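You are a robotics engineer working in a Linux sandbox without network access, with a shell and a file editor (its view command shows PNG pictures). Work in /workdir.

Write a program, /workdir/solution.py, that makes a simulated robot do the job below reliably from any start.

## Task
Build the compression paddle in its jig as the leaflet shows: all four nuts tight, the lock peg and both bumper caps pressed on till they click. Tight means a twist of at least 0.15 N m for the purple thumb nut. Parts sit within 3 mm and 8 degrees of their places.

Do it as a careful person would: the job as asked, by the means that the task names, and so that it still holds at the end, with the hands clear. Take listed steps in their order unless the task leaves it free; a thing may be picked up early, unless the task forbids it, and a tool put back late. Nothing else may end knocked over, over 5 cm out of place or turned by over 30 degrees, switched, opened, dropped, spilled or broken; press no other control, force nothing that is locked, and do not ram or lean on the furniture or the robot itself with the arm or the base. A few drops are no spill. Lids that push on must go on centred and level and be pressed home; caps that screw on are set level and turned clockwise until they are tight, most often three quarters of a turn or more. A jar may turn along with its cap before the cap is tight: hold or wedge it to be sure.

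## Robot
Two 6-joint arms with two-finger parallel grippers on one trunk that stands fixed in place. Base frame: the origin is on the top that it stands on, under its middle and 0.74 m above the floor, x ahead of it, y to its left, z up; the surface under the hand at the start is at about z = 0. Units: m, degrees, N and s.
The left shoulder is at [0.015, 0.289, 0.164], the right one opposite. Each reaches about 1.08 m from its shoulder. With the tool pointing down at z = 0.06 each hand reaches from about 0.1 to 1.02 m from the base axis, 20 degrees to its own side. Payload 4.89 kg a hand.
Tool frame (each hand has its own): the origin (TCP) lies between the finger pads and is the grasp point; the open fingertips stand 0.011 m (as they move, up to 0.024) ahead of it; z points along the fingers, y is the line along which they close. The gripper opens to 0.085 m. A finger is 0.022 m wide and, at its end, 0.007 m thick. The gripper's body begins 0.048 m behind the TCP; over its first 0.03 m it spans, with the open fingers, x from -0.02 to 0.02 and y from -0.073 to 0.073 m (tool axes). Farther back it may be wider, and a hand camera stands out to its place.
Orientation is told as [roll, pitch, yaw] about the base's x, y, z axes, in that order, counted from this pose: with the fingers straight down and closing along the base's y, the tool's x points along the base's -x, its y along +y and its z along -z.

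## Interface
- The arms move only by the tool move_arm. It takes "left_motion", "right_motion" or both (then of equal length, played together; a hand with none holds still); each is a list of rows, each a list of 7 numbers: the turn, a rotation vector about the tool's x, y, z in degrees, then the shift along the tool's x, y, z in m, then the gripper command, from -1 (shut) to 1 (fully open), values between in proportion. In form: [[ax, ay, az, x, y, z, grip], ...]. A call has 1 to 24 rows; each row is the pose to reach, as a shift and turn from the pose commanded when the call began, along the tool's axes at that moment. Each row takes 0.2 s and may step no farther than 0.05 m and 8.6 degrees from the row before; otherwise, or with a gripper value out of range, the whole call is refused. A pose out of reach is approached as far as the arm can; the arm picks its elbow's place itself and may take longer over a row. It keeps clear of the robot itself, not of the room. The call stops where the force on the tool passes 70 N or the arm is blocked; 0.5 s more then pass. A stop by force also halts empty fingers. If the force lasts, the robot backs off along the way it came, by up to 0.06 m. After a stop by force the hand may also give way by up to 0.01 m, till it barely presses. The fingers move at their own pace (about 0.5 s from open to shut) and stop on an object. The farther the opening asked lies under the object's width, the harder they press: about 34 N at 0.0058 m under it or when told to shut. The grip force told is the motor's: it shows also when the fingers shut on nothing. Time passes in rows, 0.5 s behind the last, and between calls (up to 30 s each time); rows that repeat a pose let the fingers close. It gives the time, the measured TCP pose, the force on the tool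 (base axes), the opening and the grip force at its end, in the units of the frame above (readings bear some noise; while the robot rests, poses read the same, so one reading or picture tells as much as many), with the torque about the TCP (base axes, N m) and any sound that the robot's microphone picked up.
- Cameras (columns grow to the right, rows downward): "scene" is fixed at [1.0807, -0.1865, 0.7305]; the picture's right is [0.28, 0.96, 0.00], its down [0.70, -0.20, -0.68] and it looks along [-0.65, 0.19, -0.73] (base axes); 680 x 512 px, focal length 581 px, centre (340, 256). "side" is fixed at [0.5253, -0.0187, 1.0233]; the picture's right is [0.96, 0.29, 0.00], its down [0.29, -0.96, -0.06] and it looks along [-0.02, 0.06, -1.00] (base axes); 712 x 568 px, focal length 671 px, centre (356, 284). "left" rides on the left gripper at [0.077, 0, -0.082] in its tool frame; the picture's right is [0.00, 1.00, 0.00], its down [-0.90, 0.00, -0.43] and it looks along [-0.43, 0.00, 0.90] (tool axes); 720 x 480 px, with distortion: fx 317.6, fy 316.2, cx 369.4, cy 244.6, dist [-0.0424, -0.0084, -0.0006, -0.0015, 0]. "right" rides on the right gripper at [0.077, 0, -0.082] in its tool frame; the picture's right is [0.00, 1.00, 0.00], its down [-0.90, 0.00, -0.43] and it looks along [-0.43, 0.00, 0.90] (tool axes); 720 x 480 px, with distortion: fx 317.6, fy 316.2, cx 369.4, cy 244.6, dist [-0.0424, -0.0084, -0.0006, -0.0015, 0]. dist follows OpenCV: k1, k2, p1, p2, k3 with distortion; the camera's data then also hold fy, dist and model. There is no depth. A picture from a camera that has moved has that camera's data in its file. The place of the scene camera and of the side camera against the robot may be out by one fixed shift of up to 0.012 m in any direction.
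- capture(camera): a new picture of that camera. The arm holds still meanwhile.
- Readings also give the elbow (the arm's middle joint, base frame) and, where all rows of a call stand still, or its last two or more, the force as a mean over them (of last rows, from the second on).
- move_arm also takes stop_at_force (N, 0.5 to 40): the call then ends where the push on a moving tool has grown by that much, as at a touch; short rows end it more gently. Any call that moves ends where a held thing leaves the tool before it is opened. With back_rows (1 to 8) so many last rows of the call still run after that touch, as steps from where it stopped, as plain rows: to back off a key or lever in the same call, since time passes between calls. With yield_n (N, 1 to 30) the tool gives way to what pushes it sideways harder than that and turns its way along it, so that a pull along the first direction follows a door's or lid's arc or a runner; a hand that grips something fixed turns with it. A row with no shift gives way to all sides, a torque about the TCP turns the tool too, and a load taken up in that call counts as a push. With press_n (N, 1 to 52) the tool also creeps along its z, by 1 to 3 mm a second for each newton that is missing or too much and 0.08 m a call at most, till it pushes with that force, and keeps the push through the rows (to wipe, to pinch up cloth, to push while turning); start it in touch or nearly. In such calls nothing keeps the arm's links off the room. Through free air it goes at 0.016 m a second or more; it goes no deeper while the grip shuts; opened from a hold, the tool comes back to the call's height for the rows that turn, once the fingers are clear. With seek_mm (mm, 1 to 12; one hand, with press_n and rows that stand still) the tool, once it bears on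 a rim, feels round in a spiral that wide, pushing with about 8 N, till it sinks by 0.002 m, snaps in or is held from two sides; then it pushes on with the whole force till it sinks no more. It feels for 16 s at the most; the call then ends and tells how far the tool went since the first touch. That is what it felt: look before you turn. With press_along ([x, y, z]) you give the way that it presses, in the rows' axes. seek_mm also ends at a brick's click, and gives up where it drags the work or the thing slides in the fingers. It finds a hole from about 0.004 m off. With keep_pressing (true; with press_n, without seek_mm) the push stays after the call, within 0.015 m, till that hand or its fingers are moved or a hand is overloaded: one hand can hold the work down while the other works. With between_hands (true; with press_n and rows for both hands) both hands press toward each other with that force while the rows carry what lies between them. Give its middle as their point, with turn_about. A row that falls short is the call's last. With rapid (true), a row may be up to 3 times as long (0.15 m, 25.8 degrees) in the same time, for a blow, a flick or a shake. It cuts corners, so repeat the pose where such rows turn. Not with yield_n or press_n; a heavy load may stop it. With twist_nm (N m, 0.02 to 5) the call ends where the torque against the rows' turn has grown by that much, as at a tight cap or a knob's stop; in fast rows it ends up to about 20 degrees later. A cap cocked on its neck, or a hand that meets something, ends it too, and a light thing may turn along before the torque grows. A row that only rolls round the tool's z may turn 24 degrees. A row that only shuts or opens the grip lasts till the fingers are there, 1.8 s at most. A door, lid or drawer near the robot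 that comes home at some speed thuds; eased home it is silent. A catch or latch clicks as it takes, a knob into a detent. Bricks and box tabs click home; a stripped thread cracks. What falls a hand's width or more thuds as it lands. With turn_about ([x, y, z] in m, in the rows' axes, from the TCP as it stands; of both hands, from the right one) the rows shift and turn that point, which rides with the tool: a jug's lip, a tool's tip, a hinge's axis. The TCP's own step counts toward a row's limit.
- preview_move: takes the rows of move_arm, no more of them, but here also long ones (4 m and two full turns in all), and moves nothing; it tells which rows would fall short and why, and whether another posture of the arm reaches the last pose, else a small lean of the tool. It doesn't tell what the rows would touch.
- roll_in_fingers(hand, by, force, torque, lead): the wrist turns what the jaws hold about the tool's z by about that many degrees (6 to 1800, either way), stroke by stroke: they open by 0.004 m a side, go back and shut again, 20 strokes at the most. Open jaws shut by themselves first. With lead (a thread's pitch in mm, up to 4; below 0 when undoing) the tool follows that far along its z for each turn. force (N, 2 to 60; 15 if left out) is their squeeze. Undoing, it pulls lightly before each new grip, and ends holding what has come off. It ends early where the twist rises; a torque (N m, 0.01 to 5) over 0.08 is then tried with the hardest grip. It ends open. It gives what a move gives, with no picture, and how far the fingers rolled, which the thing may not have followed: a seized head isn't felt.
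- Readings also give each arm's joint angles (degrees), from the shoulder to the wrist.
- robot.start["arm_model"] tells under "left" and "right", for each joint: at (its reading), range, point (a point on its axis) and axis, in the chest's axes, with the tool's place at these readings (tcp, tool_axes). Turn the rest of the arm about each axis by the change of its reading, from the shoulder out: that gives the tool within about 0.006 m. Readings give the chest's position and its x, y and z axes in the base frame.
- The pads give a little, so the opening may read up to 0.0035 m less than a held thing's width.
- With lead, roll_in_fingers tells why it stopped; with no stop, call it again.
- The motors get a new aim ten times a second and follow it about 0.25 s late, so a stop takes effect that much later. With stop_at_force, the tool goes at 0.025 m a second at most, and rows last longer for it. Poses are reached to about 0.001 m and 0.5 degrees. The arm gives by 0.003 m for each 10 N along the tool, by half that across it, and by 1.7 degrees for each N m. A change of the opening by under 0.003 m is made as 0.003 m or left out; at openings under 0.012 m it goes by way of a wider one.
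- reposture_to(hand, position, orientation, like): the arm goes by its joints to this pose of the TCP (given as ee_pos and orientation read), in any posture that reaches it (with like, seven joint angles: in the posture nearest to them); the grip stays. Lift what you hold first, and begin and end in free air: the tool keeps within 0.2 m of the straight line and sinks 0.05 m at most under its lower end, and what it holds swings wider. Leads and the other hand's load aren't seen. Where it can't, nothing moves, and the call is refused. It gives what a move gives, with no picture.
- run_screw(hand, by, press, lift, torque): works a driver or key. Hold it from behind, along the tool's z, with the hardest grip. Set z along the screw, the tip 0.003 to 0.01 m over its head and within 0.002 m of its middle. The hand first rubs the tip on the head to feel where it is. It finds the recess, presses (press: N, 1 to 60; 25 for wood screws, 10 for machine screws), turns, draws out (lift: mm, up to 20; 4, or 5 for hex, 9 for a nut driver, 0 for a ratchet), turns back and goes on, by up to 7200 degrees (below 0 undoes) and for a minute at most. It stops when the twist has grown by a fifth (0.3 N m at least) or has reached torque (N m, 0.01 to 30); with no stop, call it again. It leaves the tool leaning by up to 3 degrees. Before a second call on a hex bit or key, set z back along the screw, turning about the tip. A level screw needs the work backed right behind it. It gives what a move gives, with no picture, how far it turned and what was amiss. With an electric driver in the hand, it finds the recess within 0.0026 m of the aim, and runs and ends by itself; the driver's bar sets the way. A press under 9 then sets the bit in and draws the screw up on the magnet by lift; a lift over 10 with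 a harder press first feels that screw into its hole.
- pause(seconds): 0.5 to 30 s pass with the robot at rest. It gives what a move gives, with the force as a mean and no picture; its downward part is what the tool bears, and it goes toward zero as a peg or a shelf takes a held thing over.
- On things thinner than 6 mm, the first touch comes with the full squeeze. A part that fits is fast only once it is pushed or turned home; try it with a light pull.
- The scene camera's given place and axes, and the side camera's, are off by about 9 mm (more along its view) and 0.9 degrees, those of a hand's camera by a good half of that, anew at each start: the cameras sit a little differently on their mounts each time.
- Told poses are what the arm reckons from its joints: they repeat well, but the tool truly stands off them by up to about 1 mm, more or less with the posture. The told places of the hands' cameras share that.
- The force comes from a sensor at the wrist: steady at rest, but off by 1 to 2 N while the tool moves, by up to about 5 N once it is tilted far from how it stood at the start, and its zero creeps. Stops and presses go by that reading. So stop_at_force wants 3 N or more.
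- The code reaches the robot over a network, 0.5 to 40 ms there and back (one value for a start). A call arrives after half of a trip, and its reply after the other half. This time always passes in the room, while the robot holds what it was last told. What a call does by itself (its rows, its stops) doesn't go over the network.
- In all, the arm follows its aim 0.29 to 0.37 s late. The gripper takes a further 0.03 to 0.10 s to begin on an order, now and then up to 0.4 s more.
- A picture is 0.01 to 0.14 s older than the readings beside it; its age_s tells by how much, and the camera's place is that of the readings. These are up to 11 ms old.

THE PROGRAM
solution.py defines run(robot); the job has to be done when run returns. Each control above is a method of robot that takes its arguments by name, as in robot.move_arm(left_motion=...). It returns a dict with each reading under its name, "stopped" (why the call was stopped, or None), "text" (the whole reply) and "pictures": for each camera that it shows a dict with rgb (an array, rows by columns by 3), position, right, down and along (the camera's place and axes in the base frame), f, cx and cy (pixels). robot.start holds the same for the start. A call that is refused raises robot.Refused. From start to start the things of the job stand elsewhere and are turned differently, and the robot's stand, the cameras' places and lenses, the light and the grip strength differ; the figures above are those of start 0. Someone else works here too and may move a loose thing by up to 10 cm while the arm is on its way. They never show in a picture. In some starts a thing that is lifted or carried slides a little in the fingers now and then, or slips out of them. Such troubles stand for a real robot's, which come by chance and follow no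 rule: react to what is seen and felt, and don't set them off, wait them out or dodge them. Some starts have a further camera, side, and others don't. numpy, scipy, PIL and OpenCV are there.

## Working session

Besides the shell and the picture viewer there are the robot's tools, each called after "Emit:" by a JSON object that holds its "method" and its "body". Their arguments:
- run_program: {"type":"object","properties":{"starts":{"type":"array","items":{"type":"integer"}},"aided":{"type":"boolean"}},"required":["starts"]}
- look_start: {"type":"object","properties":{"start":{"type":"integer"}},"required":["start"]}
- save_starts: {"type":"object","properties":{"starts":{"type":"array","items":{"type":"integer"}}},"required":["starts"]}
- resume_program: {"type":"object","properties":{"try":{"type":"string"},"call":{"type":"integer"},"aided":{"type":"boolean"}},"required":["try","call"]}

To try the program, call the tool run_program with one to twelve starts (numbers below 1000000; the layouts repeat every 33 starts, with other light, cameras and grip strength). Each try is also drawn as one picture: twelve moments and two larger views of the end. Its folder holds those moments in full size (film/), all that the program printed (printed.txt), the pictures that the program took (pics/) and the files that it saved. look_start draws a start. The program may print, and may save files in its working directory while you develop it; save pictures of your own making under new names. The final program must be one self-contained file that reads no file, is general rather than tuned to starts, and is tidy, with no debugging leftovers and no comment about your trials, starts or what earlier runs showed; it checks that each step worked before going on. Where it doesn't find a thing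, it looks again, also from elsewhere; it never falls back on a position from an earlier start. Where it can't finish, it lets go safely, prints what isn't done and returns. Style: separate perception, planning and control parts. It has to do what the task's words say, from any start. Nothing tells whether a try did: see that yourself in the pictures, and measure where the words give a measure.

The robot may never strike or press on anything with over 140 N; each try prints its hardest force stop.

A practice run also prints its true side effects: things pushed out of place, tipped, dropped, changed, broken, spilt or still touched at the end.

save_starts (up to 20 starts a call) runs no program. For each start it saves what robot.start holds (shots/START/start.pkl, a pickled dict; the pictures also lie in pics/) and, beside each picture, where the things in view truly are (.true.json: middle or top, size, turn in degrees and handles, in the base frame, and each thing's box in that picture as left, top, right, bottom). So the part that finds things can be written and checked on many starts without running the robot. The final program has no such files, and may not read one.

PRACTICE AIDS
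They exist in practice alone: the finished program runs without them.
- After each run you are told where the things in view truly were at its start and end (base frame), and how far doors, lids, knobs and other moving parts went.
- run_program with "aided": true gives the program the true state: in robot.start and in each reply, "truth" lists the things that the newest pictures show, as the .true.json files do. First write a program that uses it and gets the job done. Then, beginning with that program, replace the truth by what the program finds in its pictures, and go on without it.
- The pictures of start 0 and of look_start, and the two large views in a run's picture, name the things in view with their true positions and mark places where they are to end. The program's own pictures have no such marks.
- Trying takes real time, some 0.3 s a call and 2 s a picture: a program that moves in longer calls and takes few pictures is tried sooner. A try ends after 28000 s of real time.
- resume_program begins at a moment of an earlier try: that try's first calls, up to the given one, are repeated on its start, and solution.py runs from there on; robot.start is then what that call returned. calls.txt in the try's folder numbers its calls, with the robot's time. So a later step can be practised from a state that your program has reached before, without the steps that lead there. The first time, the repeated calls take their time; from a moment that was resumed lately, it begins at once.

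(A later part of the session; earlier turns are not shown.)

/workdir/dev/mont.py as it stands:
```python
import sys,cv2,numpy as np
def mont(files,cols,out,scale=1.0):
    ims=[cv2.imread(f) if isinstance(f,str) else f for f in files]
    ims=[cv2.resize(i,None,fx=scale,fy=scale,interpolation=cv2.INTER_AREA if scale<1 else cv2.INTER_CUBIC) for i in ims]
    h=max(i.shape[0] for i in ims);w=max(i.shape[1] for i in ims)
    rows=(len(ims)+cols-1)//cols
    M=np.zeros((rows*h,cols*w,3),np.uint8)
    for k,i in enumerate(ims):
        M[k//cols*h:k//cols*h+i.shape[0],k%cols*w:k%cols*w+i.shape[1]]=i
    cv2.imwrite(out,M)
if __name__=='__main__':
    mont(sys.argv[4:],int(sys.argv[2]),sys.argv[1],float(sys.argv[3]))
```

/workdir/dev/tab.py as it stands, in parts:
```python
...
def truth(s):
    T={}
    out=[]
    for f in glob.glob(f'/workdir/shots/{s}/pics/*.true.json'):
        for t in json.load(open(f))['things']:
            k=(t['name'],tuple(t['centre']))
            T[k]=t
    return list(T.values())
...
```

View /workdir/dev/m.png

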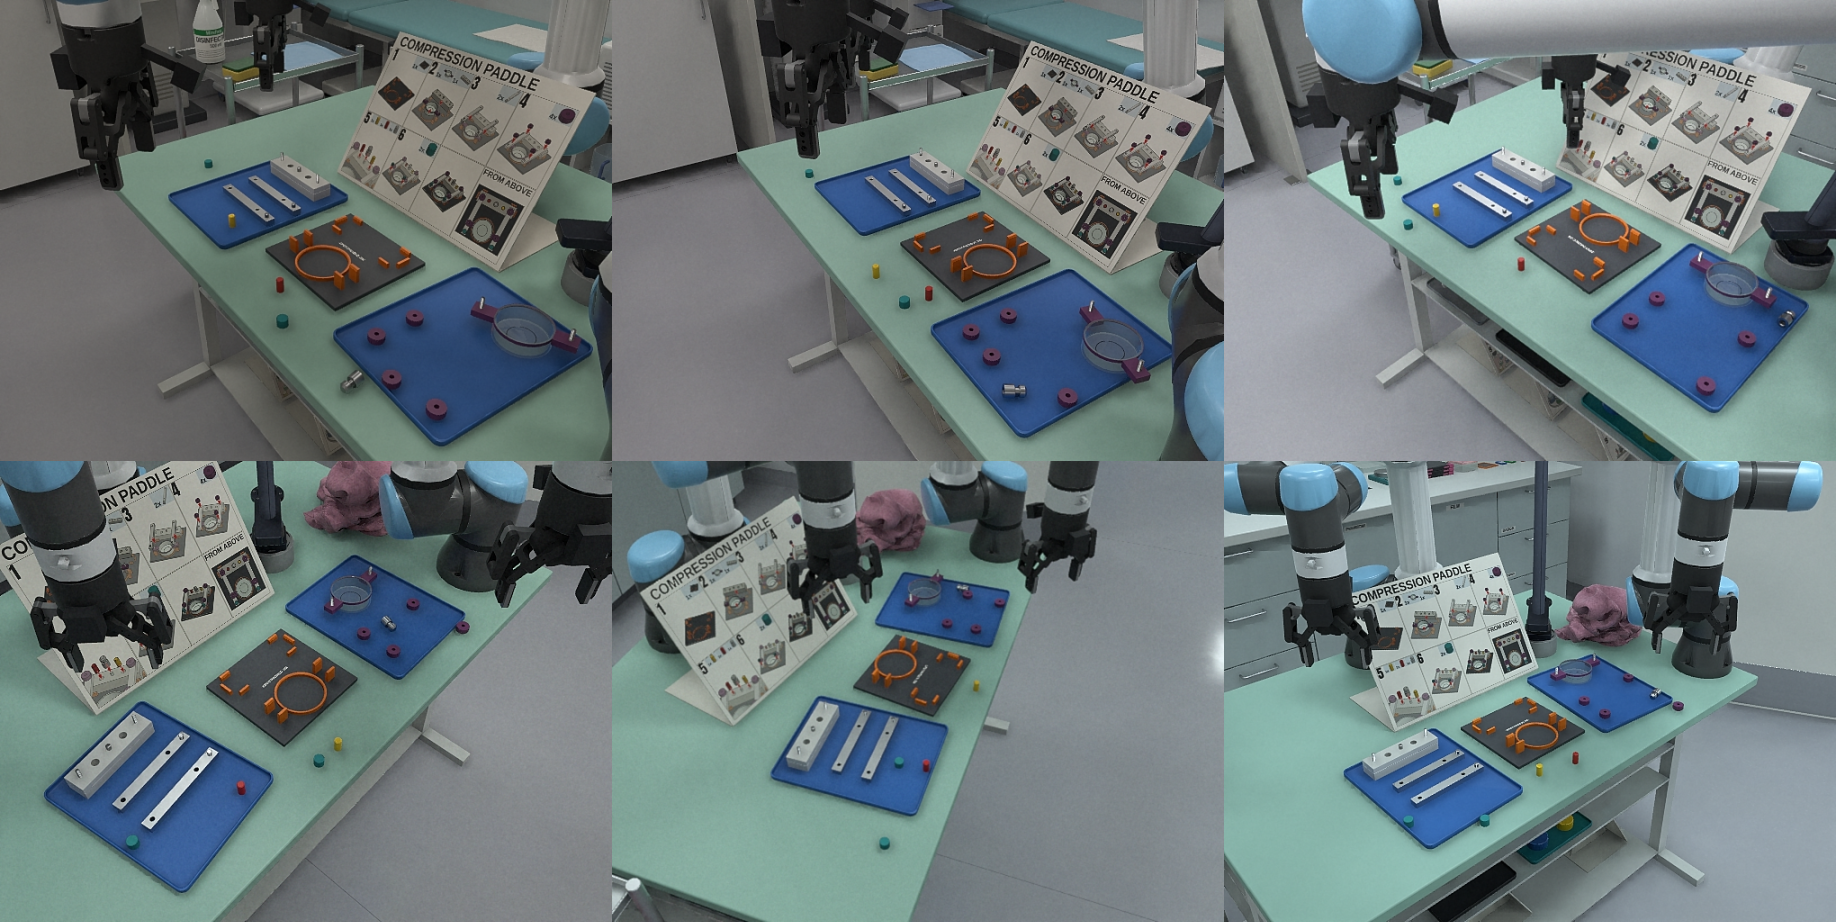

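```bash
cd /workdir; cat > dev/base.py <<'E'
import numpy as np, cv2, pickle, os, sys, time
from scipy.spatial.transform import Rotation as Rot
R0=np.diag([-1.,1.,-1.])
CAM_P=np.array([0.077,0,-0.082])
_a=np.radians(25.5)
CAM_R=np.array([[0,1,0],[-np.cos(_a),0,-np.sin(_a)],[-np.sin(_a),0,np.cos(_a)]]).T
def rpy2R(o): return Rot.from_euler('xyz',o,degrees=True).as_matrix()@R0
def R2rpy(R): return Rot.from_matrix(R@R0).as_euler('xyz',degrees=True)
def down(yaw): return rpy2R([0,0,yaw])
def unit(v): v=np.asarray(v,float); return v/np.linalg.norm(v)
class Arm:
    def __init__(s,robot,side):
        s.r=robot; s.side=side; s.upd(robot.start); s.grip=s.width/0.085*2-1; s.grip=min(1,max(-1,s.grip))
    def upd(s,d):
        s.d=d; k=s.side
        s.p=np.array(d[k+'_ee_pos'],float); s.R=rpy2R(d[k+'_orientation'])
        s.F=np.array(d[k+'_force']); s.M=np.array(d[k+'_moment']); s.width=d[k+'_grip_width']; s.q=np.array(d[k+'_joint angles'])
        return d
    def rows(s,rows,**kw):
        return s.upd(s.r.move_arm(**{s.side+'_motion':[list(map(float,r)) for r in rows]},**kw))
    def go(s,p,R=None,step=0.045,rstep=8.0,hold=0,**kw):
        R=s.R if R is None else R
        while True:
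            dp=s.R.T@(np.asarray(p)-s.p); rv=Rot.from_matrix(s.R.T@R).as_rotvec(degrees=True)
            n=max(1,int(np.ceil(max(np.linalg.norm(dp)/step,np.linalg.norm(rv)/rstep))))
            m=min(n,24-hold)
            rows=[[*(rv*i/n),*(dp*i/n),s.grip] for i in range(1,m+1)]
            d=s.rows(rows+[rows[-1]]*hold,**kw)
            if d['stopped']: print('STOP',d['stopped'])
            if m==n or d['stopped']: return d
    def open(s,w):
        s.grip=float(np.clip(w/0.085*2-1,-1,1))
        return s.rows([[0,0,0,0,0,0,s.grip]])
    def cam_pose(s,eye,look,downdir):
        z=unit(np.asarray(look)-eye); y=unit(np.asarray(downdir)-z*(z@downdir)); x=np.cross(y,z)
        R=np.c_[x,y,z]@CAM_R.T
        return np.asarray(eye)-R@CAM_P,R
    def snap(s,name=None):
        d=s.r.capture(camera=s.side)
        pic=d['pictures'][s.side]
        if name: pickle.dump((pic,s.p,s.R,s.width),open(name+'.pkl','wb')); cv2.imwrite(name+'.png',pic['rgb'][...,::-1])
        return pic
E
cat > dev/e1.py <<'E'
def run(robot):
    print(os.getcwd(), os.path.exists('/workdir/dev/base.py'), sys.version, [a for a in dir(robot) if a[0]!='_'])
    L=Arm(robot,'left'); Rr=Arm(robot,'right')
    d=Rr.go([0.62,-0.45,0.3]); print(d['text']); print(d.keys(), d['pictures'].keys())
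    c=np.array([0.197,-0.214,0]); yaw=np.radians(134)
    u=np.array([np.cos(yaw),np.sin(yaw),0]); n=np.array([np.sin(yaw),-np.cos(yaw),0])
    bot=c+n*0.0965
    up=unit(-n*0.12+np.array([0,0,0.265])); nor=np.cross(u,up); nor*=np.sign(nor@n)
    print(nor)
    L.go([0.45,0.1,0.35],down(-70))
    k=0
    for a,b,dist in [(0,0.15,0.32),(-0.12,0.2,0.19),(0,0.2,0.19),(0.12,0.2,0.19),(0.12,0.07,0.19),(0,0.07,0.19),(-0.12,0.07,0.19)]:
        look=bot+u*a+up*b
        view=unit(nor+np.array([0,0,0.25]))
        p,R=L.cam_pose(look+view*dist,look,up)
        d=L.go(p,R); print(k,p,R2rpy(R),L.p,L.q,d['stopped'])
        L.snap(f'leaf{k}'); k+=1
E
cat dev/base.py dev/e1.py > solution.py; python3 - <<'E'
exec(open('/workdir/dev/base.py').read())
c=np.array([0.197,-0.214,0]); yaw=np.radians(134)
u=np.array([np.cos(yaw),np.sin(yaw),0]); n=np.array([np.sin(yaw),-np.cos(yaw),0])
bot=c+n*0.0965
up=unit(-n*0.12+np.array([0,0,0.265])); nor=np.cross(u,up); nor*=np.sign(nor@n)
for a,b,dist in [(0,0.15,0.32),(-0.12,0.2,0.19),(0,0.2,0.19),(0.12,0.2,0.19),(0.12,0.07,0.19),(0,0.07,0.19),(-0.12,0.07,0.19)]:
    look=bot+u*a+up*b
    view=unit(nor+np.array([0,0,0.25]))
    for dd in (up,-up):
        p,R=Arm.cam_pose(None,look+view*dist,look,dd)
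        print(p.round(3),R2rpy(R).round(0),R[:,2].round(2),(p-bot)@nor)
E
```

```text
[ 0.331 -0.084  0.289] [   0.  -28. -136.] [-0.34 -0.33 -0.88] 0.20152885591458022
[ 0.36  -0.056  0.234] [-0. 79. 44.] [-0.71 -0.68 -0.18] 0.21535712637509624
[ 0.324 -0.258  0.259] [   0.  -28. -136.] [-0.34 -0.33 -0.88] 0.07421368752277639
[ 0.353 -0.23   0.203] [-0. 79. 44.] [-0.71 -0.68 -0.18] 0.0880419579832924
[ 0.241 -0.172  0.259] [   0.  -28. -136.] [-0.34 -0.33 -0.88] 0.07421368752277639
[ 0.27  -0.144  0.203] [ 0. 79. 44.] [-0.71 -0.68 -0.18] 0.08804195798329238
[ 0.157 -0.085  0.259] [   0.  -28. -136.] [-0.34 -0.33 -0.88] 0.07421368752277635
[ 0.186 -0.057  0.203] [ 0. 79. 44.] [-0.71 -0.68 -0.18] 0.08804195798329234
[ 0.196 -0.048  0.14 ] [   0.  -28. -136.] [-0.34 -0.33 -0.88] 0.07421368752277636
[ 0.225 -0.02   0.085] [-0. 79. 44.] [-0.71 -0.68 -0.18] 0.08804195798329237
[ 0.279 -0.134  0.14 ] [   0.  -28. -136.] [-0.34 -0.33 -0.88] 0.07421368752277639
[ 0.308 -0.107  0.085] [ 0. 79. 44.] [-0.71 -0.68 -0.18] 0.0880419579832924
[ 0.363 -0.221  0.14 ] [   0.  -28. -136.] [-0.34 -0.33 -0.88] 0.0742136875227764
[ 0.392 -0.193  0.085] [ 0. 79. 44.] [-0.71 -0.68 -0.18] 0.08804195798329242
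```

Emit:
{"method": "run_program", "body": {"starts": [0]}}

```text
start 0: the program ran to its end; ended at 14 s after 16 calls; force stops 0; side effects: none; picture: runs/003_start0/film.png
truly, at the start (base frame, m): black paddle jig middle [0.387, -0.049, 0.018], turned 56.0 degrees; grey carrier block middle [0.504, -0.26, 0.027], turned 135.0 degrees; clear spot cup middle [0.143, 0.09, 0.027], turned 136.0 degrees; silver side arm middle [0.544, -0.199, 0.014], turned -135.0 degrees; red coding pin middle [0.624, -0.004, 0.006], turned 132.0 degrees; silver side arm middle [0.585, -0.158, 0.014], turned -135.0 degrees; yellow coding pin middle [0.68, -0.129, 0.016], turned 143.0 degrees; purple thumb nut middle [0.265, 0.121, 0.011], turned 136.0 degrees; purple thumb nut middle [0.184, 0.264, 0.011], turned -35.0 degrees; purple thumb nut middle [0.312, 0.17, 0.011], turned 136.0 degrees; purple thumb nut middle [0.22, 0.29, 0.011], turned -110.0 degrees; teal bumper cap middle [0.741, -0.227, 0.007], turned -81.0 degrees; teal bumper cap middle [0.679, -0.084, 0.007], turned 128.0 degrees; steel lock peg middle [0.211, 0.222, 0.013], turned -10.0 degrees; paddle arm tray middle [0.573, -0.191, 0.006], turned 135.0 degrees; paddle leaflet middle [0.197, -0.214, 0.133], turned 134.0 degrees
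truly, at the end (base frame, m): black paddle jig middle [0.387, -0.049, 0.018], turned 56.0 degrees; grey carrier block middle [0.504, -0.26, 0.027], turned 135.0 degrees; clear spot cup middle [0.143, 0.09, 0.027], turned 136.0 degrees; silver side arm middle [0.544, -0.199, 0.014], turned -135.0 degrees; red coding pin middle [0.624, -0.004, 0.006], turned 132.0 degrees; silver side arm middle [0.585, -0.158, 0.014], turned -135.0 degrees; yellow coding pin middle [0.68, -0.129, 0.016], turned 143.0 degrees; purple thumb nut middle [0.265, 0.121, 0.011], turned 136.0 degrees; purple thumb nut middle [0.184, 0.264, 0.011], turned -35.0 degrees; purple thumb nut middle [0.312, 0.17, 0.011], turned 136.0 degrees; purple thumb nut middle [0.22, 0.29, 0.011], turned -110.0 degrees; teal bumper cap middle [0.741, -0.227, 0.007], turned -81.0 degrees; teal bumper cap middle [0.679, -0.084, 0.007], turned 128.0 degrees; steel lock peg middle [0.211, 0.222, 0.013], turned -10.0 degrees; paddle leaflet middle [0.202, -0.213, 0.133], turned 135.0 degrees; paddle arm tray middle [0.573, -0.191, 0.006], turned 135.0 degrees
/workdir/runs/003_start0 True 3.13.15 (main, Aug  5 2026, 12:25:43) [GCC 15.3.0] ['Refused', 'start']
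clock: 1.4
left_ee_pos: [0.55, 0.1102, 0.3056]
left_orientation: [0.0, 0.0, 0.0]
left_force: [-0.1, 0.0, 0.3]
left_moment: [0.01, -0.02, 0.0]
left_grip_width: 0.0852
left_grip_force: 0.1
left_joint angles: [19.0, 10.0, 0.0, 85.1, 95.1, 90.0, 18.9]
left_elbow: [0.127, 0.389, 0.5831]
right_ee_pos: [0.62, -0.4509, 0.3001]
right_orientation: [0.2, 0.1, 0.0]
right_force: [-0.5, 0.2, -0.7]
right_moment: [-0.02, -0.07, 0.0]
right_grip_width: 0.0852
right_grip_force: 0.1
right_joint angles: [-17.0, 7.5, 0.0, 88.9, 96.2, 89.8, -17.0]
right_elbow: [0.1152, -0.4288, 0.5848]
right joints allow a turn about the tool's z of: [190.0, -150.0]
chest position: [-0.0002, 0.0001, 0.164]
chest axes: [[1.0, 0.0, 0.0], [0.0, 1.0, 0.0], [0.0, 0.0, 1.0]]
dict_keys(['stopped', 'text', 'clock', 'left_ee_pos', 'left_orientation', 'left_force', 'left_moment', 'left_grip_width', 'left_grip_force', 'left_joint angles', 'left_elbow', 'right_ee_pos', 'right_orientation', 'right_force', 'right_moment', 'right_grip_width', 'right_grip_force', 'right_joint angles', 'right_elbow', "right joints allow a turn about the tool's z of", 'chest position', 'chest axes', 'pictures']) dict_keys([])
[0.6552856  0.63280195 0.41250755]
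0 [ 0.3312582  -0.08434836  0.28948477] [   0.          -28.47281493 -136.        ] [ 0.3309 -0.0854  0.289 ] [  36.2    7.2    0.    93.7   95.3   62.  -101.4] None
1 [ 0.32415209 -0.25803029  0.25857051] [   0.          -28.47281493 -136.        ] [ 0.3251 -0.2573  0.2586] [ 48.6  27.    0.   73.9 102.4  61.6 -86.8] None
2 [ 0.24079308 -0.17170951  0.25857051] [   0.          -28.47281493 -136.        ] [ 0.241  -0.1719  0.259 ] [ 49.2  11.4   0.   95.4 108.6  61.4 -86.2] None
3 [ 0.15743408 -0.08538874  0.25857051] [   0.          -28.47281493 -136.        ] [ 0.1573 -0.0851  0.2588] [ 50.   -4.3   0.  112.3 110.3  61.4 -85.3] None
4 [ 0.19600938 -0.048137    0.14014646] [   0.          -28.47281493 -136.        ] [ 0.1972 -0.0476  0.1401] [ 43.    1.4   0.  124.9 124.4  61.7 -93.6] None
5 [ 0.27936838 -0.13445778  0.14014646] [   0.          -28.47281493 -136.        ] [ 0.279  -0.1349  0.1401] [ 43.9  16.5   0.  106.8 121.7  61.9 -92.7] None
6 [ 0.36272739 -0.22077855  0.14014646] [   0.          -28.47281493 -136.        ] [ 0.3629 -0.2201  0.1408] [ 44.   30.4   0.   86.4 116.1  61.4 -92.1] None
```

```bash
cd /workdir/runs/003_start0; ls . pics; cat calls.txt | head -30; python3 - <<'E'
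import cv2,sys
sys.path.insert(0,'/workdir/dev')
from mont import mont
ims=[cv2.rotate(cv2.imread(f'leaf{k}.png'),cv2.ROTATE_180) for k in range(7)]
mont(ims[:4],2,'/workdir/dev/m.png',1.3)
mont(ims[4:],2,'/workdir/dev/m2.png',1.3)
E
```

```text
.:
calls.txt
film
film.png
leaf0.pkl
leaf0.png
leaf1.pkl
leaf1.png
leaf2.pkl
leaf2.png
leaf3.pkl
leaf3.png
leaf4.pkl
leaf4.png
leaf5.pkl
leaf5.png
leaf6.pkl
leaf6.png
pics
printed.txt
solution.py

pics:
000_left.json
000_left.png
000_right.json
000_right.png
000_scene.json
000_scene.png
000_side.json
000_side.png
005_left.json
005_left.png
007_left.json
007_left.png
009_left.json
009_left.png
011_left.json
011_left.png
014_left.json
014_left.png
016_left.json
016_left.png
018_left.json
018_left.png
1 1.4 s move_arm
2 3.9 s move_arm
3 6.3 s move_arm
4 6.3 s capture
5 7.7 s move_arm
6 7.7 s capture
7 8.9 s move_arm
8 8.9 s capture
9 10.2 s move_arm
10 10.2 s capture
11 11.4 s move_arm
12 11.4 s capture
13 12.6 s move_arm
14 12.6 s capture
15 13.9 s move_arm
16 13.9 s capture
```

View /workdir/dev/m.png

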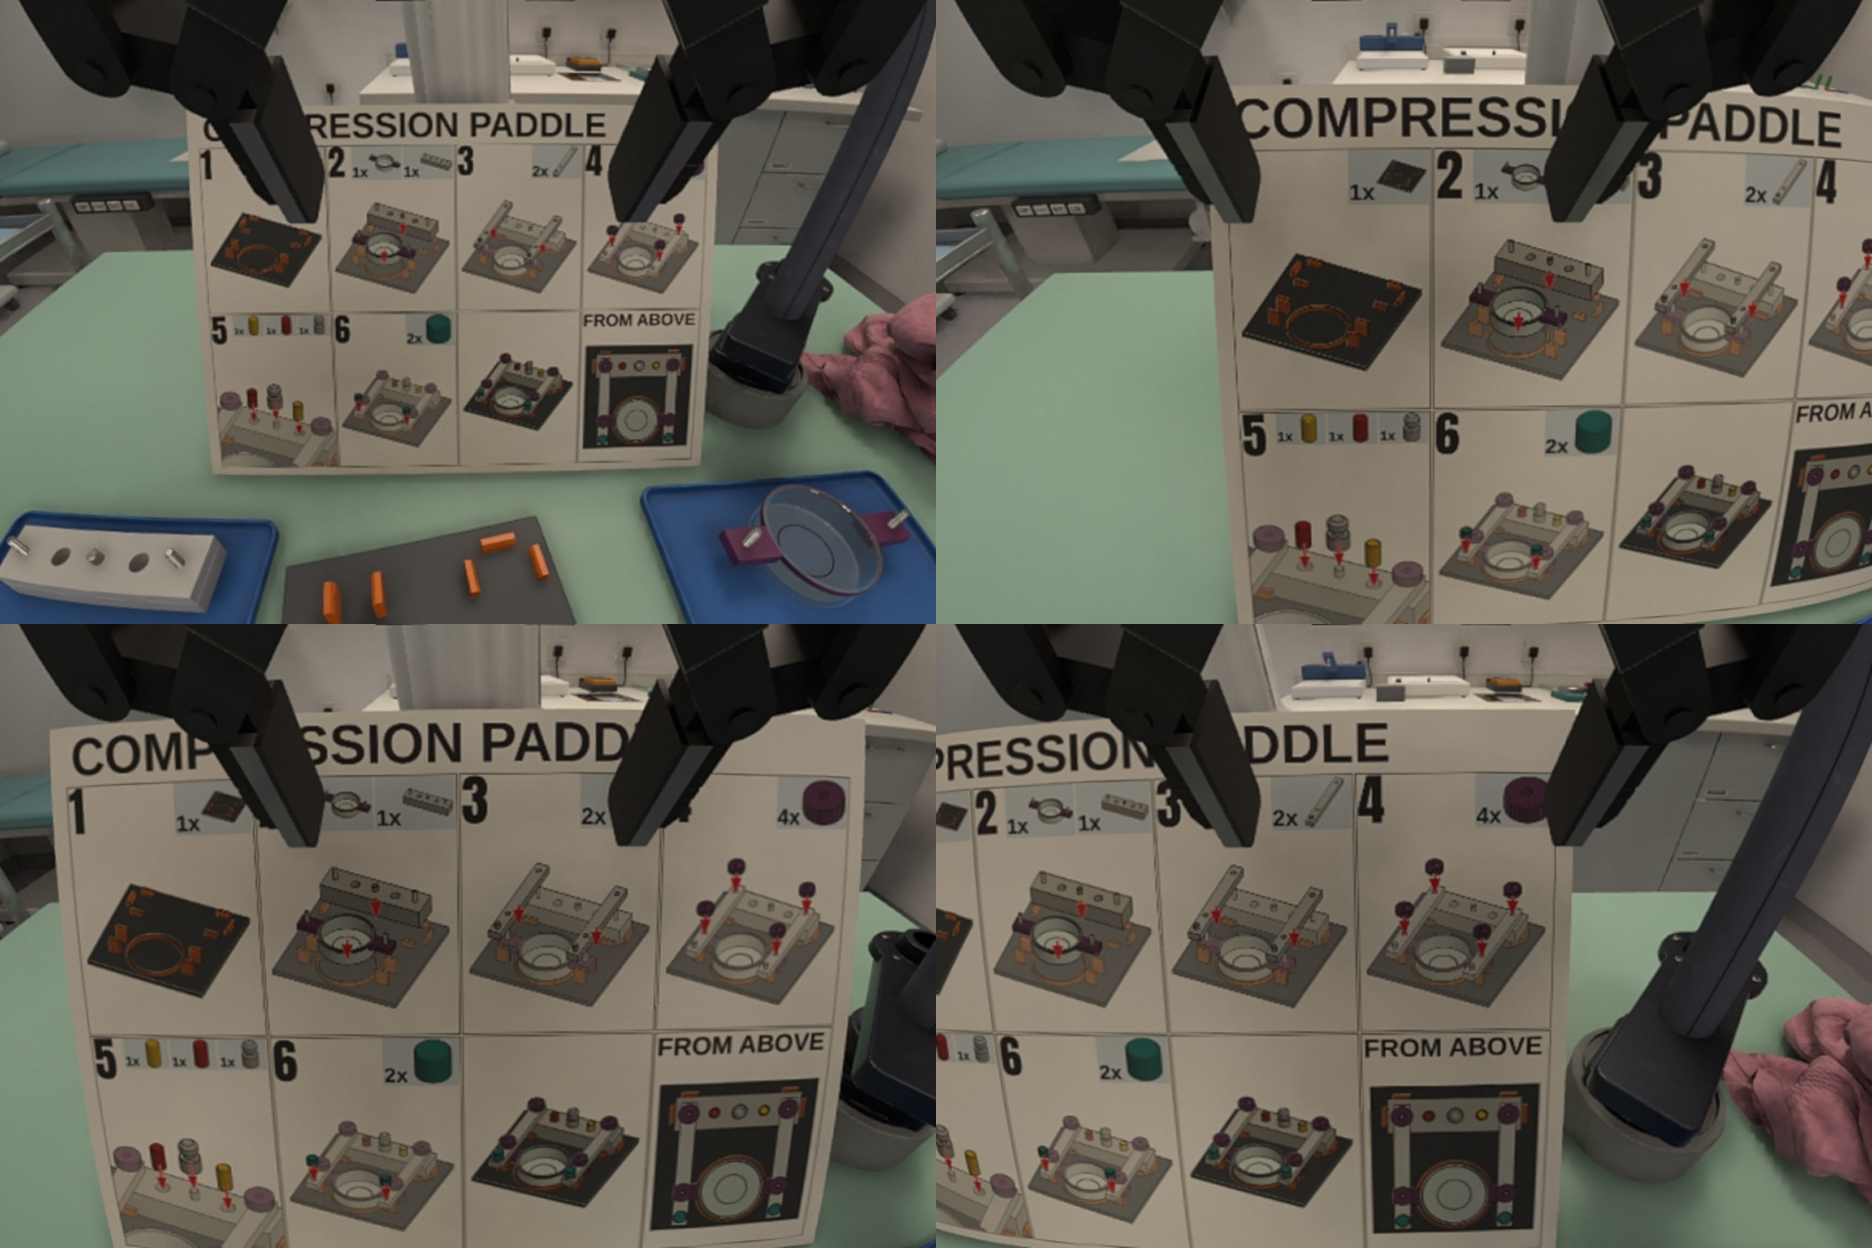

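View /workdir/dev/m2.png

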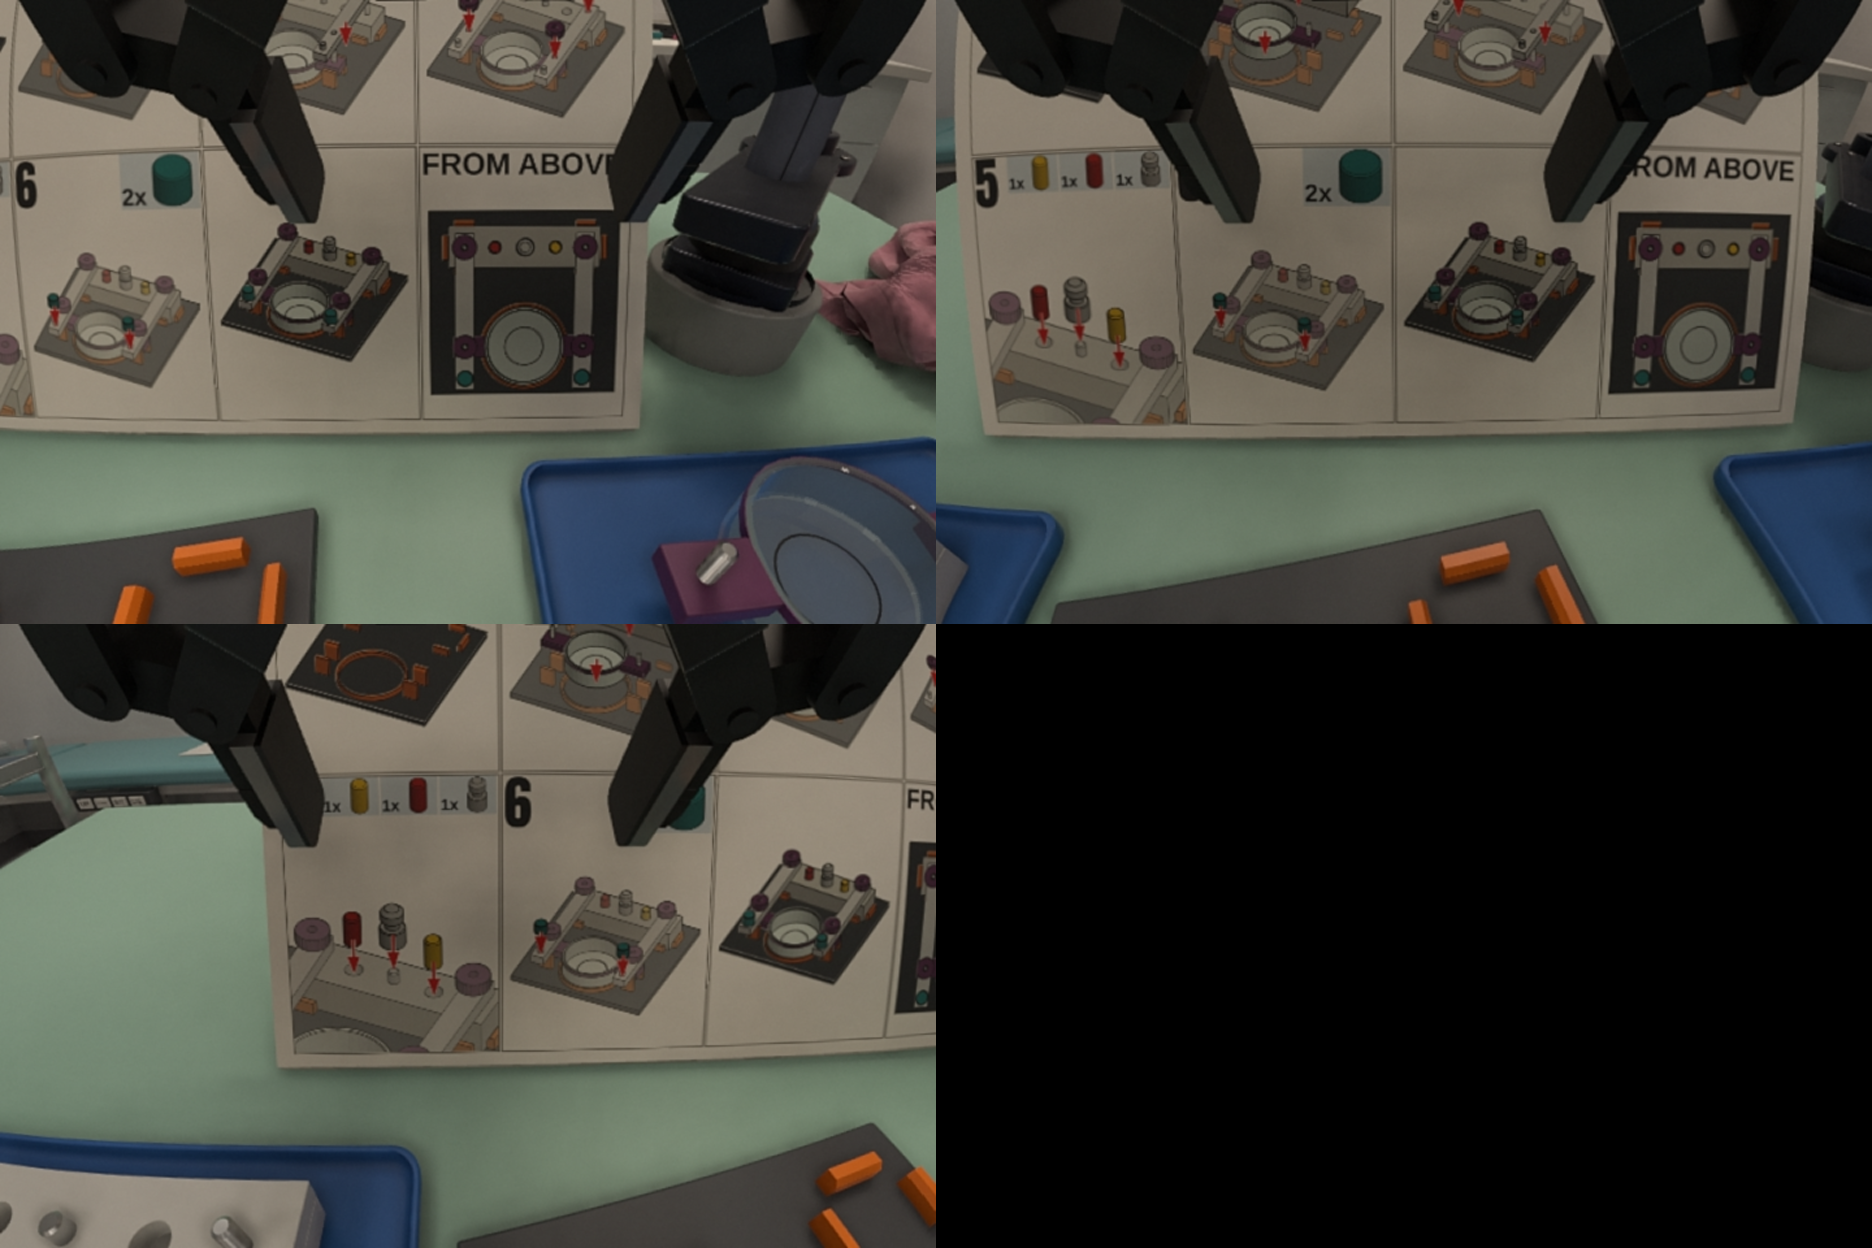

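```bash
cd /workdir; cat > dev/cam.py <<'E'
import numpy as np,cv2,pickle,json
def project(pic,P):
    P=np.asarray(P,float)
    d=P-np.asarray(pic['position'])
    z=d@np.asarray(pic['along']); x=d@np.asarray(pic['right'])/z; y=d@np.asarray(pic['down'])/z
    if 'dist' in pic:
        k1,k2,p1,p2,k3=pic['dist']; r2=x*x+y*y; f=1+k1*r2+k2*r2*r2+k3*r2**3
        x,y=x*f+2*p1*x*y+p2*(r2+2*x*x), y*f+p1*(r2+2*y*y)+2*p2*x*y
    return np.stack([x*pic['f']+pic['cx'],y*pic.get('fy',pic['f'])+pic['cy']],-1)
def rays(pic,uv):
    uv=np.asarray(uv,float)
    x0=(uv[...,0]-pic['cx'])/pic['f']; y0=(uv[...,1]-pic['cy'])/pic.get('fy',pic['f']); x,y=x0,y0
    if 'dist' in pic:
        k1,k2,p1,p2,k3=pic['dist']
        for _ in range(12):
            r2=x*x+y*y; f=1+k1*r2+k2*r2*r2+k3*r2**3
            x,y=(x0-2*p1*x*y-p2*(r2+2*x*x))/f,(y0-p1*(r2+2*y*y)-2*p2*x*y)/f
    return x[...,None]*np.asarray(pic['right'])+y[...,None]*np.asarray(pic['down'])+np.asarray(pic['along'])
def onplane(pic,uv,z):
    r=rays(pic,uv); o=np.asarray(pic['position'])
    return o+r*((z-o[2])/r[...,2])[...,None]
def warp(pic,o,u,v,nu,nv,res,interp=cv2.INTER_CUBIC):
    a,b=np.meshgrid(np.arange(nu)*res,np.arange(nv)*res)
    P=np.asarray(o)+a[...,None]*u+b[...,None]*v
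    m=project(pic,P).astype(np.float32)
    return cv2.remap(pic['rgb'],m[...,0],m[...,1],interp)
E
python3 - <<'E'
import sys; sys.path.insert(0,'/workdir/dev')
from cam import *; from tab import truth; from mont import mont
ims=[]
for s in list(range(36))+[66,67]:
    T=[t for t in truth(s) if 'leaflet' in t['name']]
    if not T: T=[t for t in truth(s%33) if 'leaflet' in t['name']]
    if T: c=np.array(T[0]['centre']); yaw=np.radians(T[0]['yaw'])
    else: c=np.array([0.19,-0.23,0]); yaw=np.radians(135); print('none',s)
    c[2]=0
    u=np.array([np.cos(yaw),np.sin(yaw),0]); n=np.array([np.sin(yaw),-np.cos(yaw),0])
    bot=c+n*0.0965; up=-n*np.cos(np.radians(62))+np.array([0,0,np.sin(np.radians(62))])
    d=pickle.load(open(f'/workdir/shots/{s}/start.pkl','rb'))
    a=warp(d['pictures']['scene'],bot-u*0.225+up*0.11,u,-up,220,200,0.0006)
    b=warp(d['pictures']['scene'],bot+u*0.09+up*0.14,u,-up,220,200,0.0006)
    im=np.hstack([a,b])[...,::-1].copy(); cv2.putText(im,str(s),(2,20),0,0.7,(255,0,0),2); ims.append(im)
mont(ims,5,'/workdir/dev/m.png',0.85)
E
```

```text
none 8
none 25
none 26
```

View /workdir/dev/m.png

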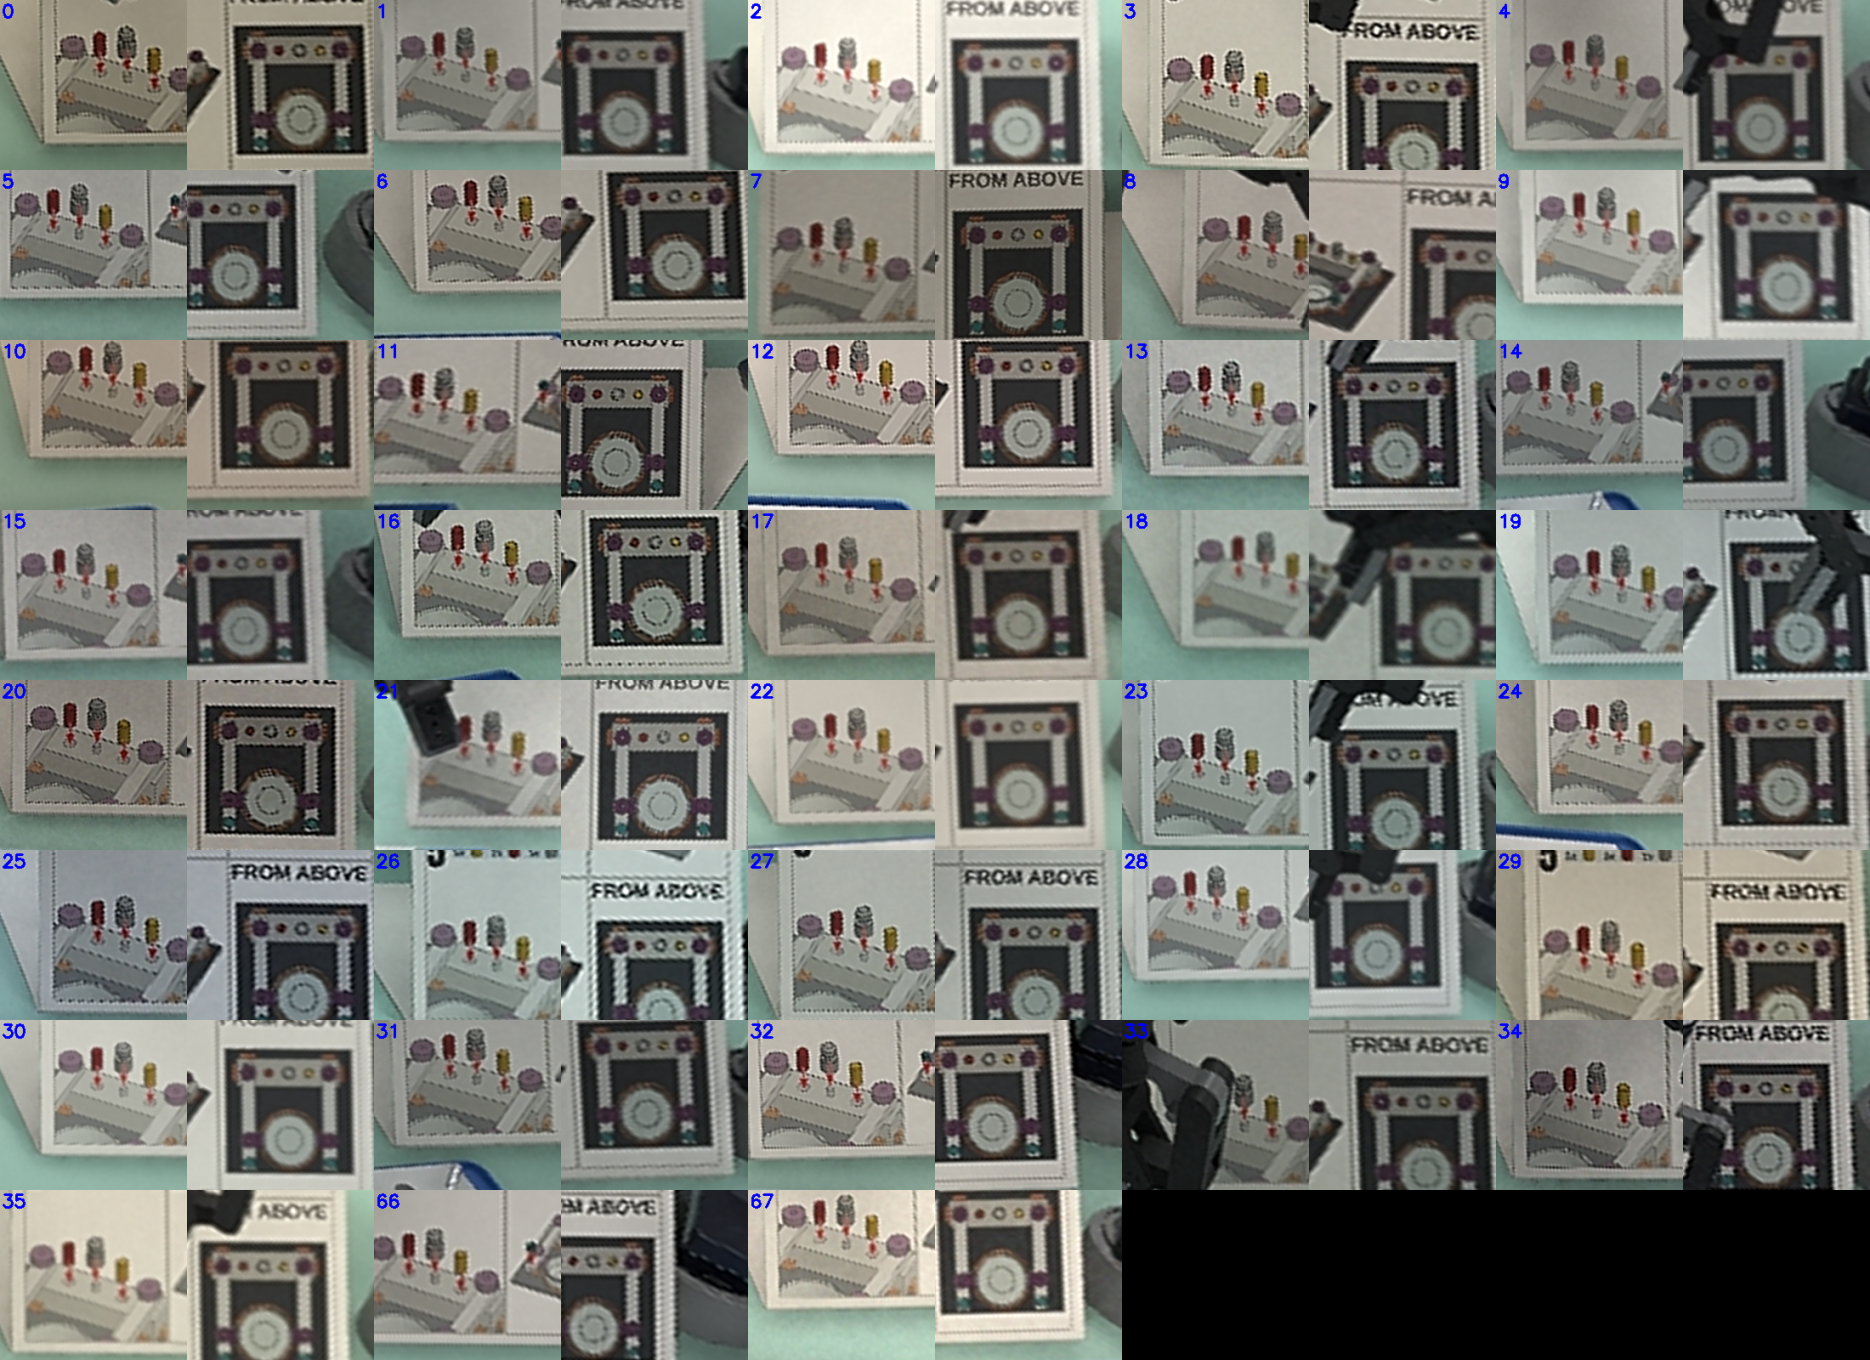

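```bash
cd /workdir; cat > dev/e2.py <<'E'
import json
def run(robot):
    print(json.dumps(robot.start['truth'])[:1500])
    L=Arm(robot,'left'); Rr=Arm(robot,'right')
    def look(A,pt,dist,yaw,tilt,name):
        y=np.radians(yaw); t=np.radians(tilt)
        h=np.array([np.cos(y),np.sin(y),0])
        z=h*np.sin(t)+np.array([0,0,-np.cos(t)])
        p,R=A.cam_pose(np.array(pt)-z*dist,pt,h*np.cos(t)+np.array([0,0,np.sin(t)]))
        d=A.go(p,R,hold=1); print(name,p.round(3),A.q,d['stopped'])
        d=robot.capture(camera=A.side); pic=d['pictures'][A.side]
        pickle.dump((pic,A.p,A.R,d.get('truth')),open(name+'.pkl','wb')); cv2.imwrite(name+'.png',pic['rgb'][...,::-1])
    L.go([0.45,0.35,0.3])
    Rr.go([0.55,-0.25,0.25])
    look(Rr,[0.53,-0.22,0.02],0.22,45,0,'tray0')
    look(Rr,[0.504,-0.26,0.03],0.15,-45,25,'blk0')
    look(Rr,[0.504,-0.26,0.03],0.15,-135,25,'blk1')
    look(Rr,[0.53,-0.22,0.02],0.17,-135,50,'blk2')
    look(Rr,[0.565,-0.18,0.02],0.15,-45,25,'arm0')
    look(Rr,[0.53,-0.14,0.02],0.14,45,30,'arm1')
    look(Rr,[0.67,-0.1,0.01],0.14,45,30,'small0')
    look(Rr,[0.624,-0.004,0.01],0.13,132,25,'small1')
    look(Rr,[0.624,-0.004,0.01],0.13,0,25,'small2')
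    Rr.go([0.62,-0.4,0.3],down(0))
    L.go([0.4,0.0,0.25],down(-45))
    look(L,[0.387,-0.049,0.01],0.22,-124,0,'jig0')
    look(L,[0.387,-0.049,0.01],0.19,-124,35,'jig1')
    look(L,[0.387,-0.049,0.01],0.19,-34,35,'jig2')
    look(L,[0.387,-0.049,0.01],0.19,56,25,'jig3')
    L.go([0.3,0.1,0.22],down(-45))
    look(L,[0.143,0.09,0.03],0.18,-135,10,'cup0')
    look(L,[0.143,0.09,0.03],0.17,-135,45,'cup1')
    look(L,[0.143,0.09,0.03],0.17,-60,35,'cup2')
    look(L,[0.211,0.222,0.01],0.125,-100,22,'peg0')
    look(L,[0.211,0.222,0.01],0.13,-170,35,'peg1')
    look(L,[0.211,0.222,0.01],0.13,-10,35,'peg2')
    look(L,[0.28,0.14,0.01],0.125,-45,25,'nut0')
E
cat dev/base.py dev/e2.py > solution.py
```

```text
(no output)
```

Emit:
{"method": "run_program", "body": {"starts": [0], "aided": true}}

```text
start 0: the program ran to its end; ended at 66 s after 45 calls; force stops 0; side effects: none; picture: runs/004_start0/film.png
truly, at the start (base frame, m): black paddle jig middle [0.387, -0.049, 0.018], turned 56.0 degrees; grey carrier block middle [0.504, -0.26, 0.027], turned 135.0 degrees; clear spot cup middle [0.143, 0.09, 0.027], turned 136.0 degrees; silver side arm middle [0.544, -0.199, 0.014], turned -135.0 degrees; red coding pin middle [0.624, -0.004, 0.006], turned 132.0 degrees; silver side arm middle [0.585, -0.158, 0.014], turned -135.0 degrees; yellow coding pin middle [0.68, -0.129, 0.016], turned 143.0 degrees; purple thumb nut middle [0.265, 0.121, 0.011], turned 136.0 degrees; purple thumb nut middle [0.184, 0.264, 0.011], turned -35.0 degrees; purple thumb nut middle [0.312, 0.17, 0.011], turned 136.0 degrees; purple thumb nut middle [0.22, 0.29, 0.011], turned -110.0 degrees; teal bumper cap middle [0.741, -0.227, 0.007], turned -81.0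 degrees; teal bumper cap middle [0.679, -0.084, 0.007], turned 128.0 degrees; steel lock peg middle [0.211, 0.222, 0.013], turned -10.0 degrees; paddle arm tray middle [0.573, -0.191, 0.006], turned 135.0 degrees; paddle leaflet middle [0.197, -0.214, 0.133], turned 134.0 degrees
truly, at the end (base frame, m): black paddle jig middle [0.387, -0.049, 0.018], turned 56.0 degrees; grey carrier block middle [0.504, -0.26, 0.027], turned 135.0 degrees; clear spot cup middle [0.143, 0.09, 0.027], turned 136.0 degrees; silver side arm middle [0.544, -0.199, 0.014], turned -135.0 degrees; red coding pin middle [0.624, -0.004, 0.006], turned 132.0 degrees; silver side arm middle [0.585, -0.158, 0.014], turned -135.0 degrees; yellow coding pin middle [0.68, -0.129, 0.016], turned 143.0 degrees; purple thumb nut middle [0.265, 0.121, 0.011], turned 136.0 degrees; purple thumb nut middle [0.184, 0.264, 0.011], turned -35.0 degrees; purple thumb nut middle [0.312, 0.17, 0.011], turned 136.0 degrees; purple thumb nut middle [0.22, 0.29, 0.011], turned -110.0 degrees; teal bumper cap middle [0.741, -0.227, 0.007], turned -81.0 degrees; teal bumper cap middle [0.679, -0.084, 0.007], turned 128.0 degrees; steel lock peg middle [0.211, 0.222, 0.013], turned -10.0 degrees; paddle cup tray middle [0.2, 0.149, 0.006], turned 136.0 degrees; paddle leaflet middle [0.197, -0.214, 0.133], turned 134.0 degrees
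t": 0, "foot_top_z": [0.004, 0.024]}, {"name": "red coding pin", "centre": [0.624, -0.004, 0.006], "size": [0.012, 0.012, 0.024], "yaw": 132.0, "tilt": 90, "foot_top_z": [-0.002, 0.014]}, {"name": "silver side arm", "centre": [0.585, -0.158, 0.014], "size": [0.018, 0.158, 0.02], "yaw": -135.0, "tilt": 0, "foot_top_z": [0.004, 0.024]}, {"name": "yellow coding pin", "centre": [0.68, -0.129, 0.016], "size": [0.012, 0.012, 0.024], "yaw": 143.0, "tilt": 0, "foot_top_z": [0.004, 0.028]}, {"name": "purple thumb nut", "centre": [0.265, 0.121, 0.011], "size": [0.024, 0.024, 0.014], "yaw": 136.0, "tilt": 0, "foot_top_z": [0.004, 0.018]}, {"name": "purple thumb nut", "centre": [0.184, 0.264, 0.011], "size": [0.024, 0.024, 0.014], "yaw": -35.0, "tilt": 0, "foot_top_z": [0.004, 0.018]}, {"name": "purple thumb nut", "centre": [0.312, 0.17, 0.011], "size": [0.024, 0.024, 0.014], "yaw": 136.0, "tilt": 0, "foot_top_z": [0.004, 0.018]}, {"name": "purpl
tray0 [ 0.554 -0.196  0.133] [ 15.5  24.5   0.   89.7  91.8 101.8 -27.3] None
blk0 [ 0.513 -0.269  0.083] [  2.    8.7   0.  122.6 131.2  89.8  47. ] None
blk1 [ 0.495 -0.269  0.083] [  2.1   6.3   0.  125.5 132.1  89.8 137.1] None
blk2 [ 0.548 -0.202  0.087] [ 15.1  26.    0.   95.1  99.6 101.8 152.3] None
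arm0 [ 0.574 -0.189  0.073] [ 10.2  19.8   0.  109.4 129.1  89.6  55. ] None
arm1 [ 0.539 -0.131  0.066] [ 16.3  18.9   0.  113.9 136.6  87.8 -28.7] None
small0 [ 0.679 -0.091  0.056] [ 16.3  35.5   0.   88.7 127.9  88.  -28.6] None
small1 [0.61  0.012 0.045] [  27.3   37.4    0.    85.9  123.5   90.7 -104.7] None
small2 [ 0.645 -0.004  0.045] [ 24.5  39.8   0.   81.3 120.5  89.6  24.6] None
jig0 [ 0.368 -0.077  0.123] [ 54.6  24.9   0.   94.3 110.2 113.6 -67.4] None
jig1 [ 0.398 -0.033  0.097] [ 35.2  16.9   0.  109.9 126.9  80.2 -88.9] None
jig2 [ 0.371 -0.038  0.097] [ 42.5  14.1   0.  116.7 140.2  91.5   8.5] None
jig3 [ 0.385 -0.052  0.1  ] [ 41.9  18.7   0.  106.2 124.9  89.7  98.2] None
cup0 [0.128 0.075 0.108] [ 66.9  -6.    0.  133.  121.  104.7 -67.3] None
cup1 [0.157 0.104 0.099] [  32.7  -20.3    0.   146.   121.3   70.8 -103.2] None
cup2 [0.139 0.097 0.101] [ 51.2 -20.4   0.  147.9 136.9  88.5  -8.4] None
peg0 [0.207 0.197 0.039] [ 29.8 -17.    0.  154.1 135.8  93.2 -70.2] None
peg1 [0.196 0.219 0.048] [  17.   -25.     0.   154.2  121.    85.8 -153.5] None
peg2 [0.226 0.219 0.048] [   9.8  -32.4    0.   158.7  124.3   80.9 -102. ] None
nut0 [0.297 0.123 0.041] [ 30.9   1.6   0.  139.7 140.9  90.3 -14.1] None
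```

```bash
cd /workdir/runs/004_start0; python3 /workdir/dev/mont.py /workdir/dev/m.png 3 0.9 tray0.png blk0.png blk1.png blk2.png arm0.png arm1.png small0.png small1.png small2.png;  python3 /workdir/dev/mont.py /workdir/dev/m2.png 3 0.9 jig?.png cup?.png peg?.png nut0.png
```

```text
(no output)
```

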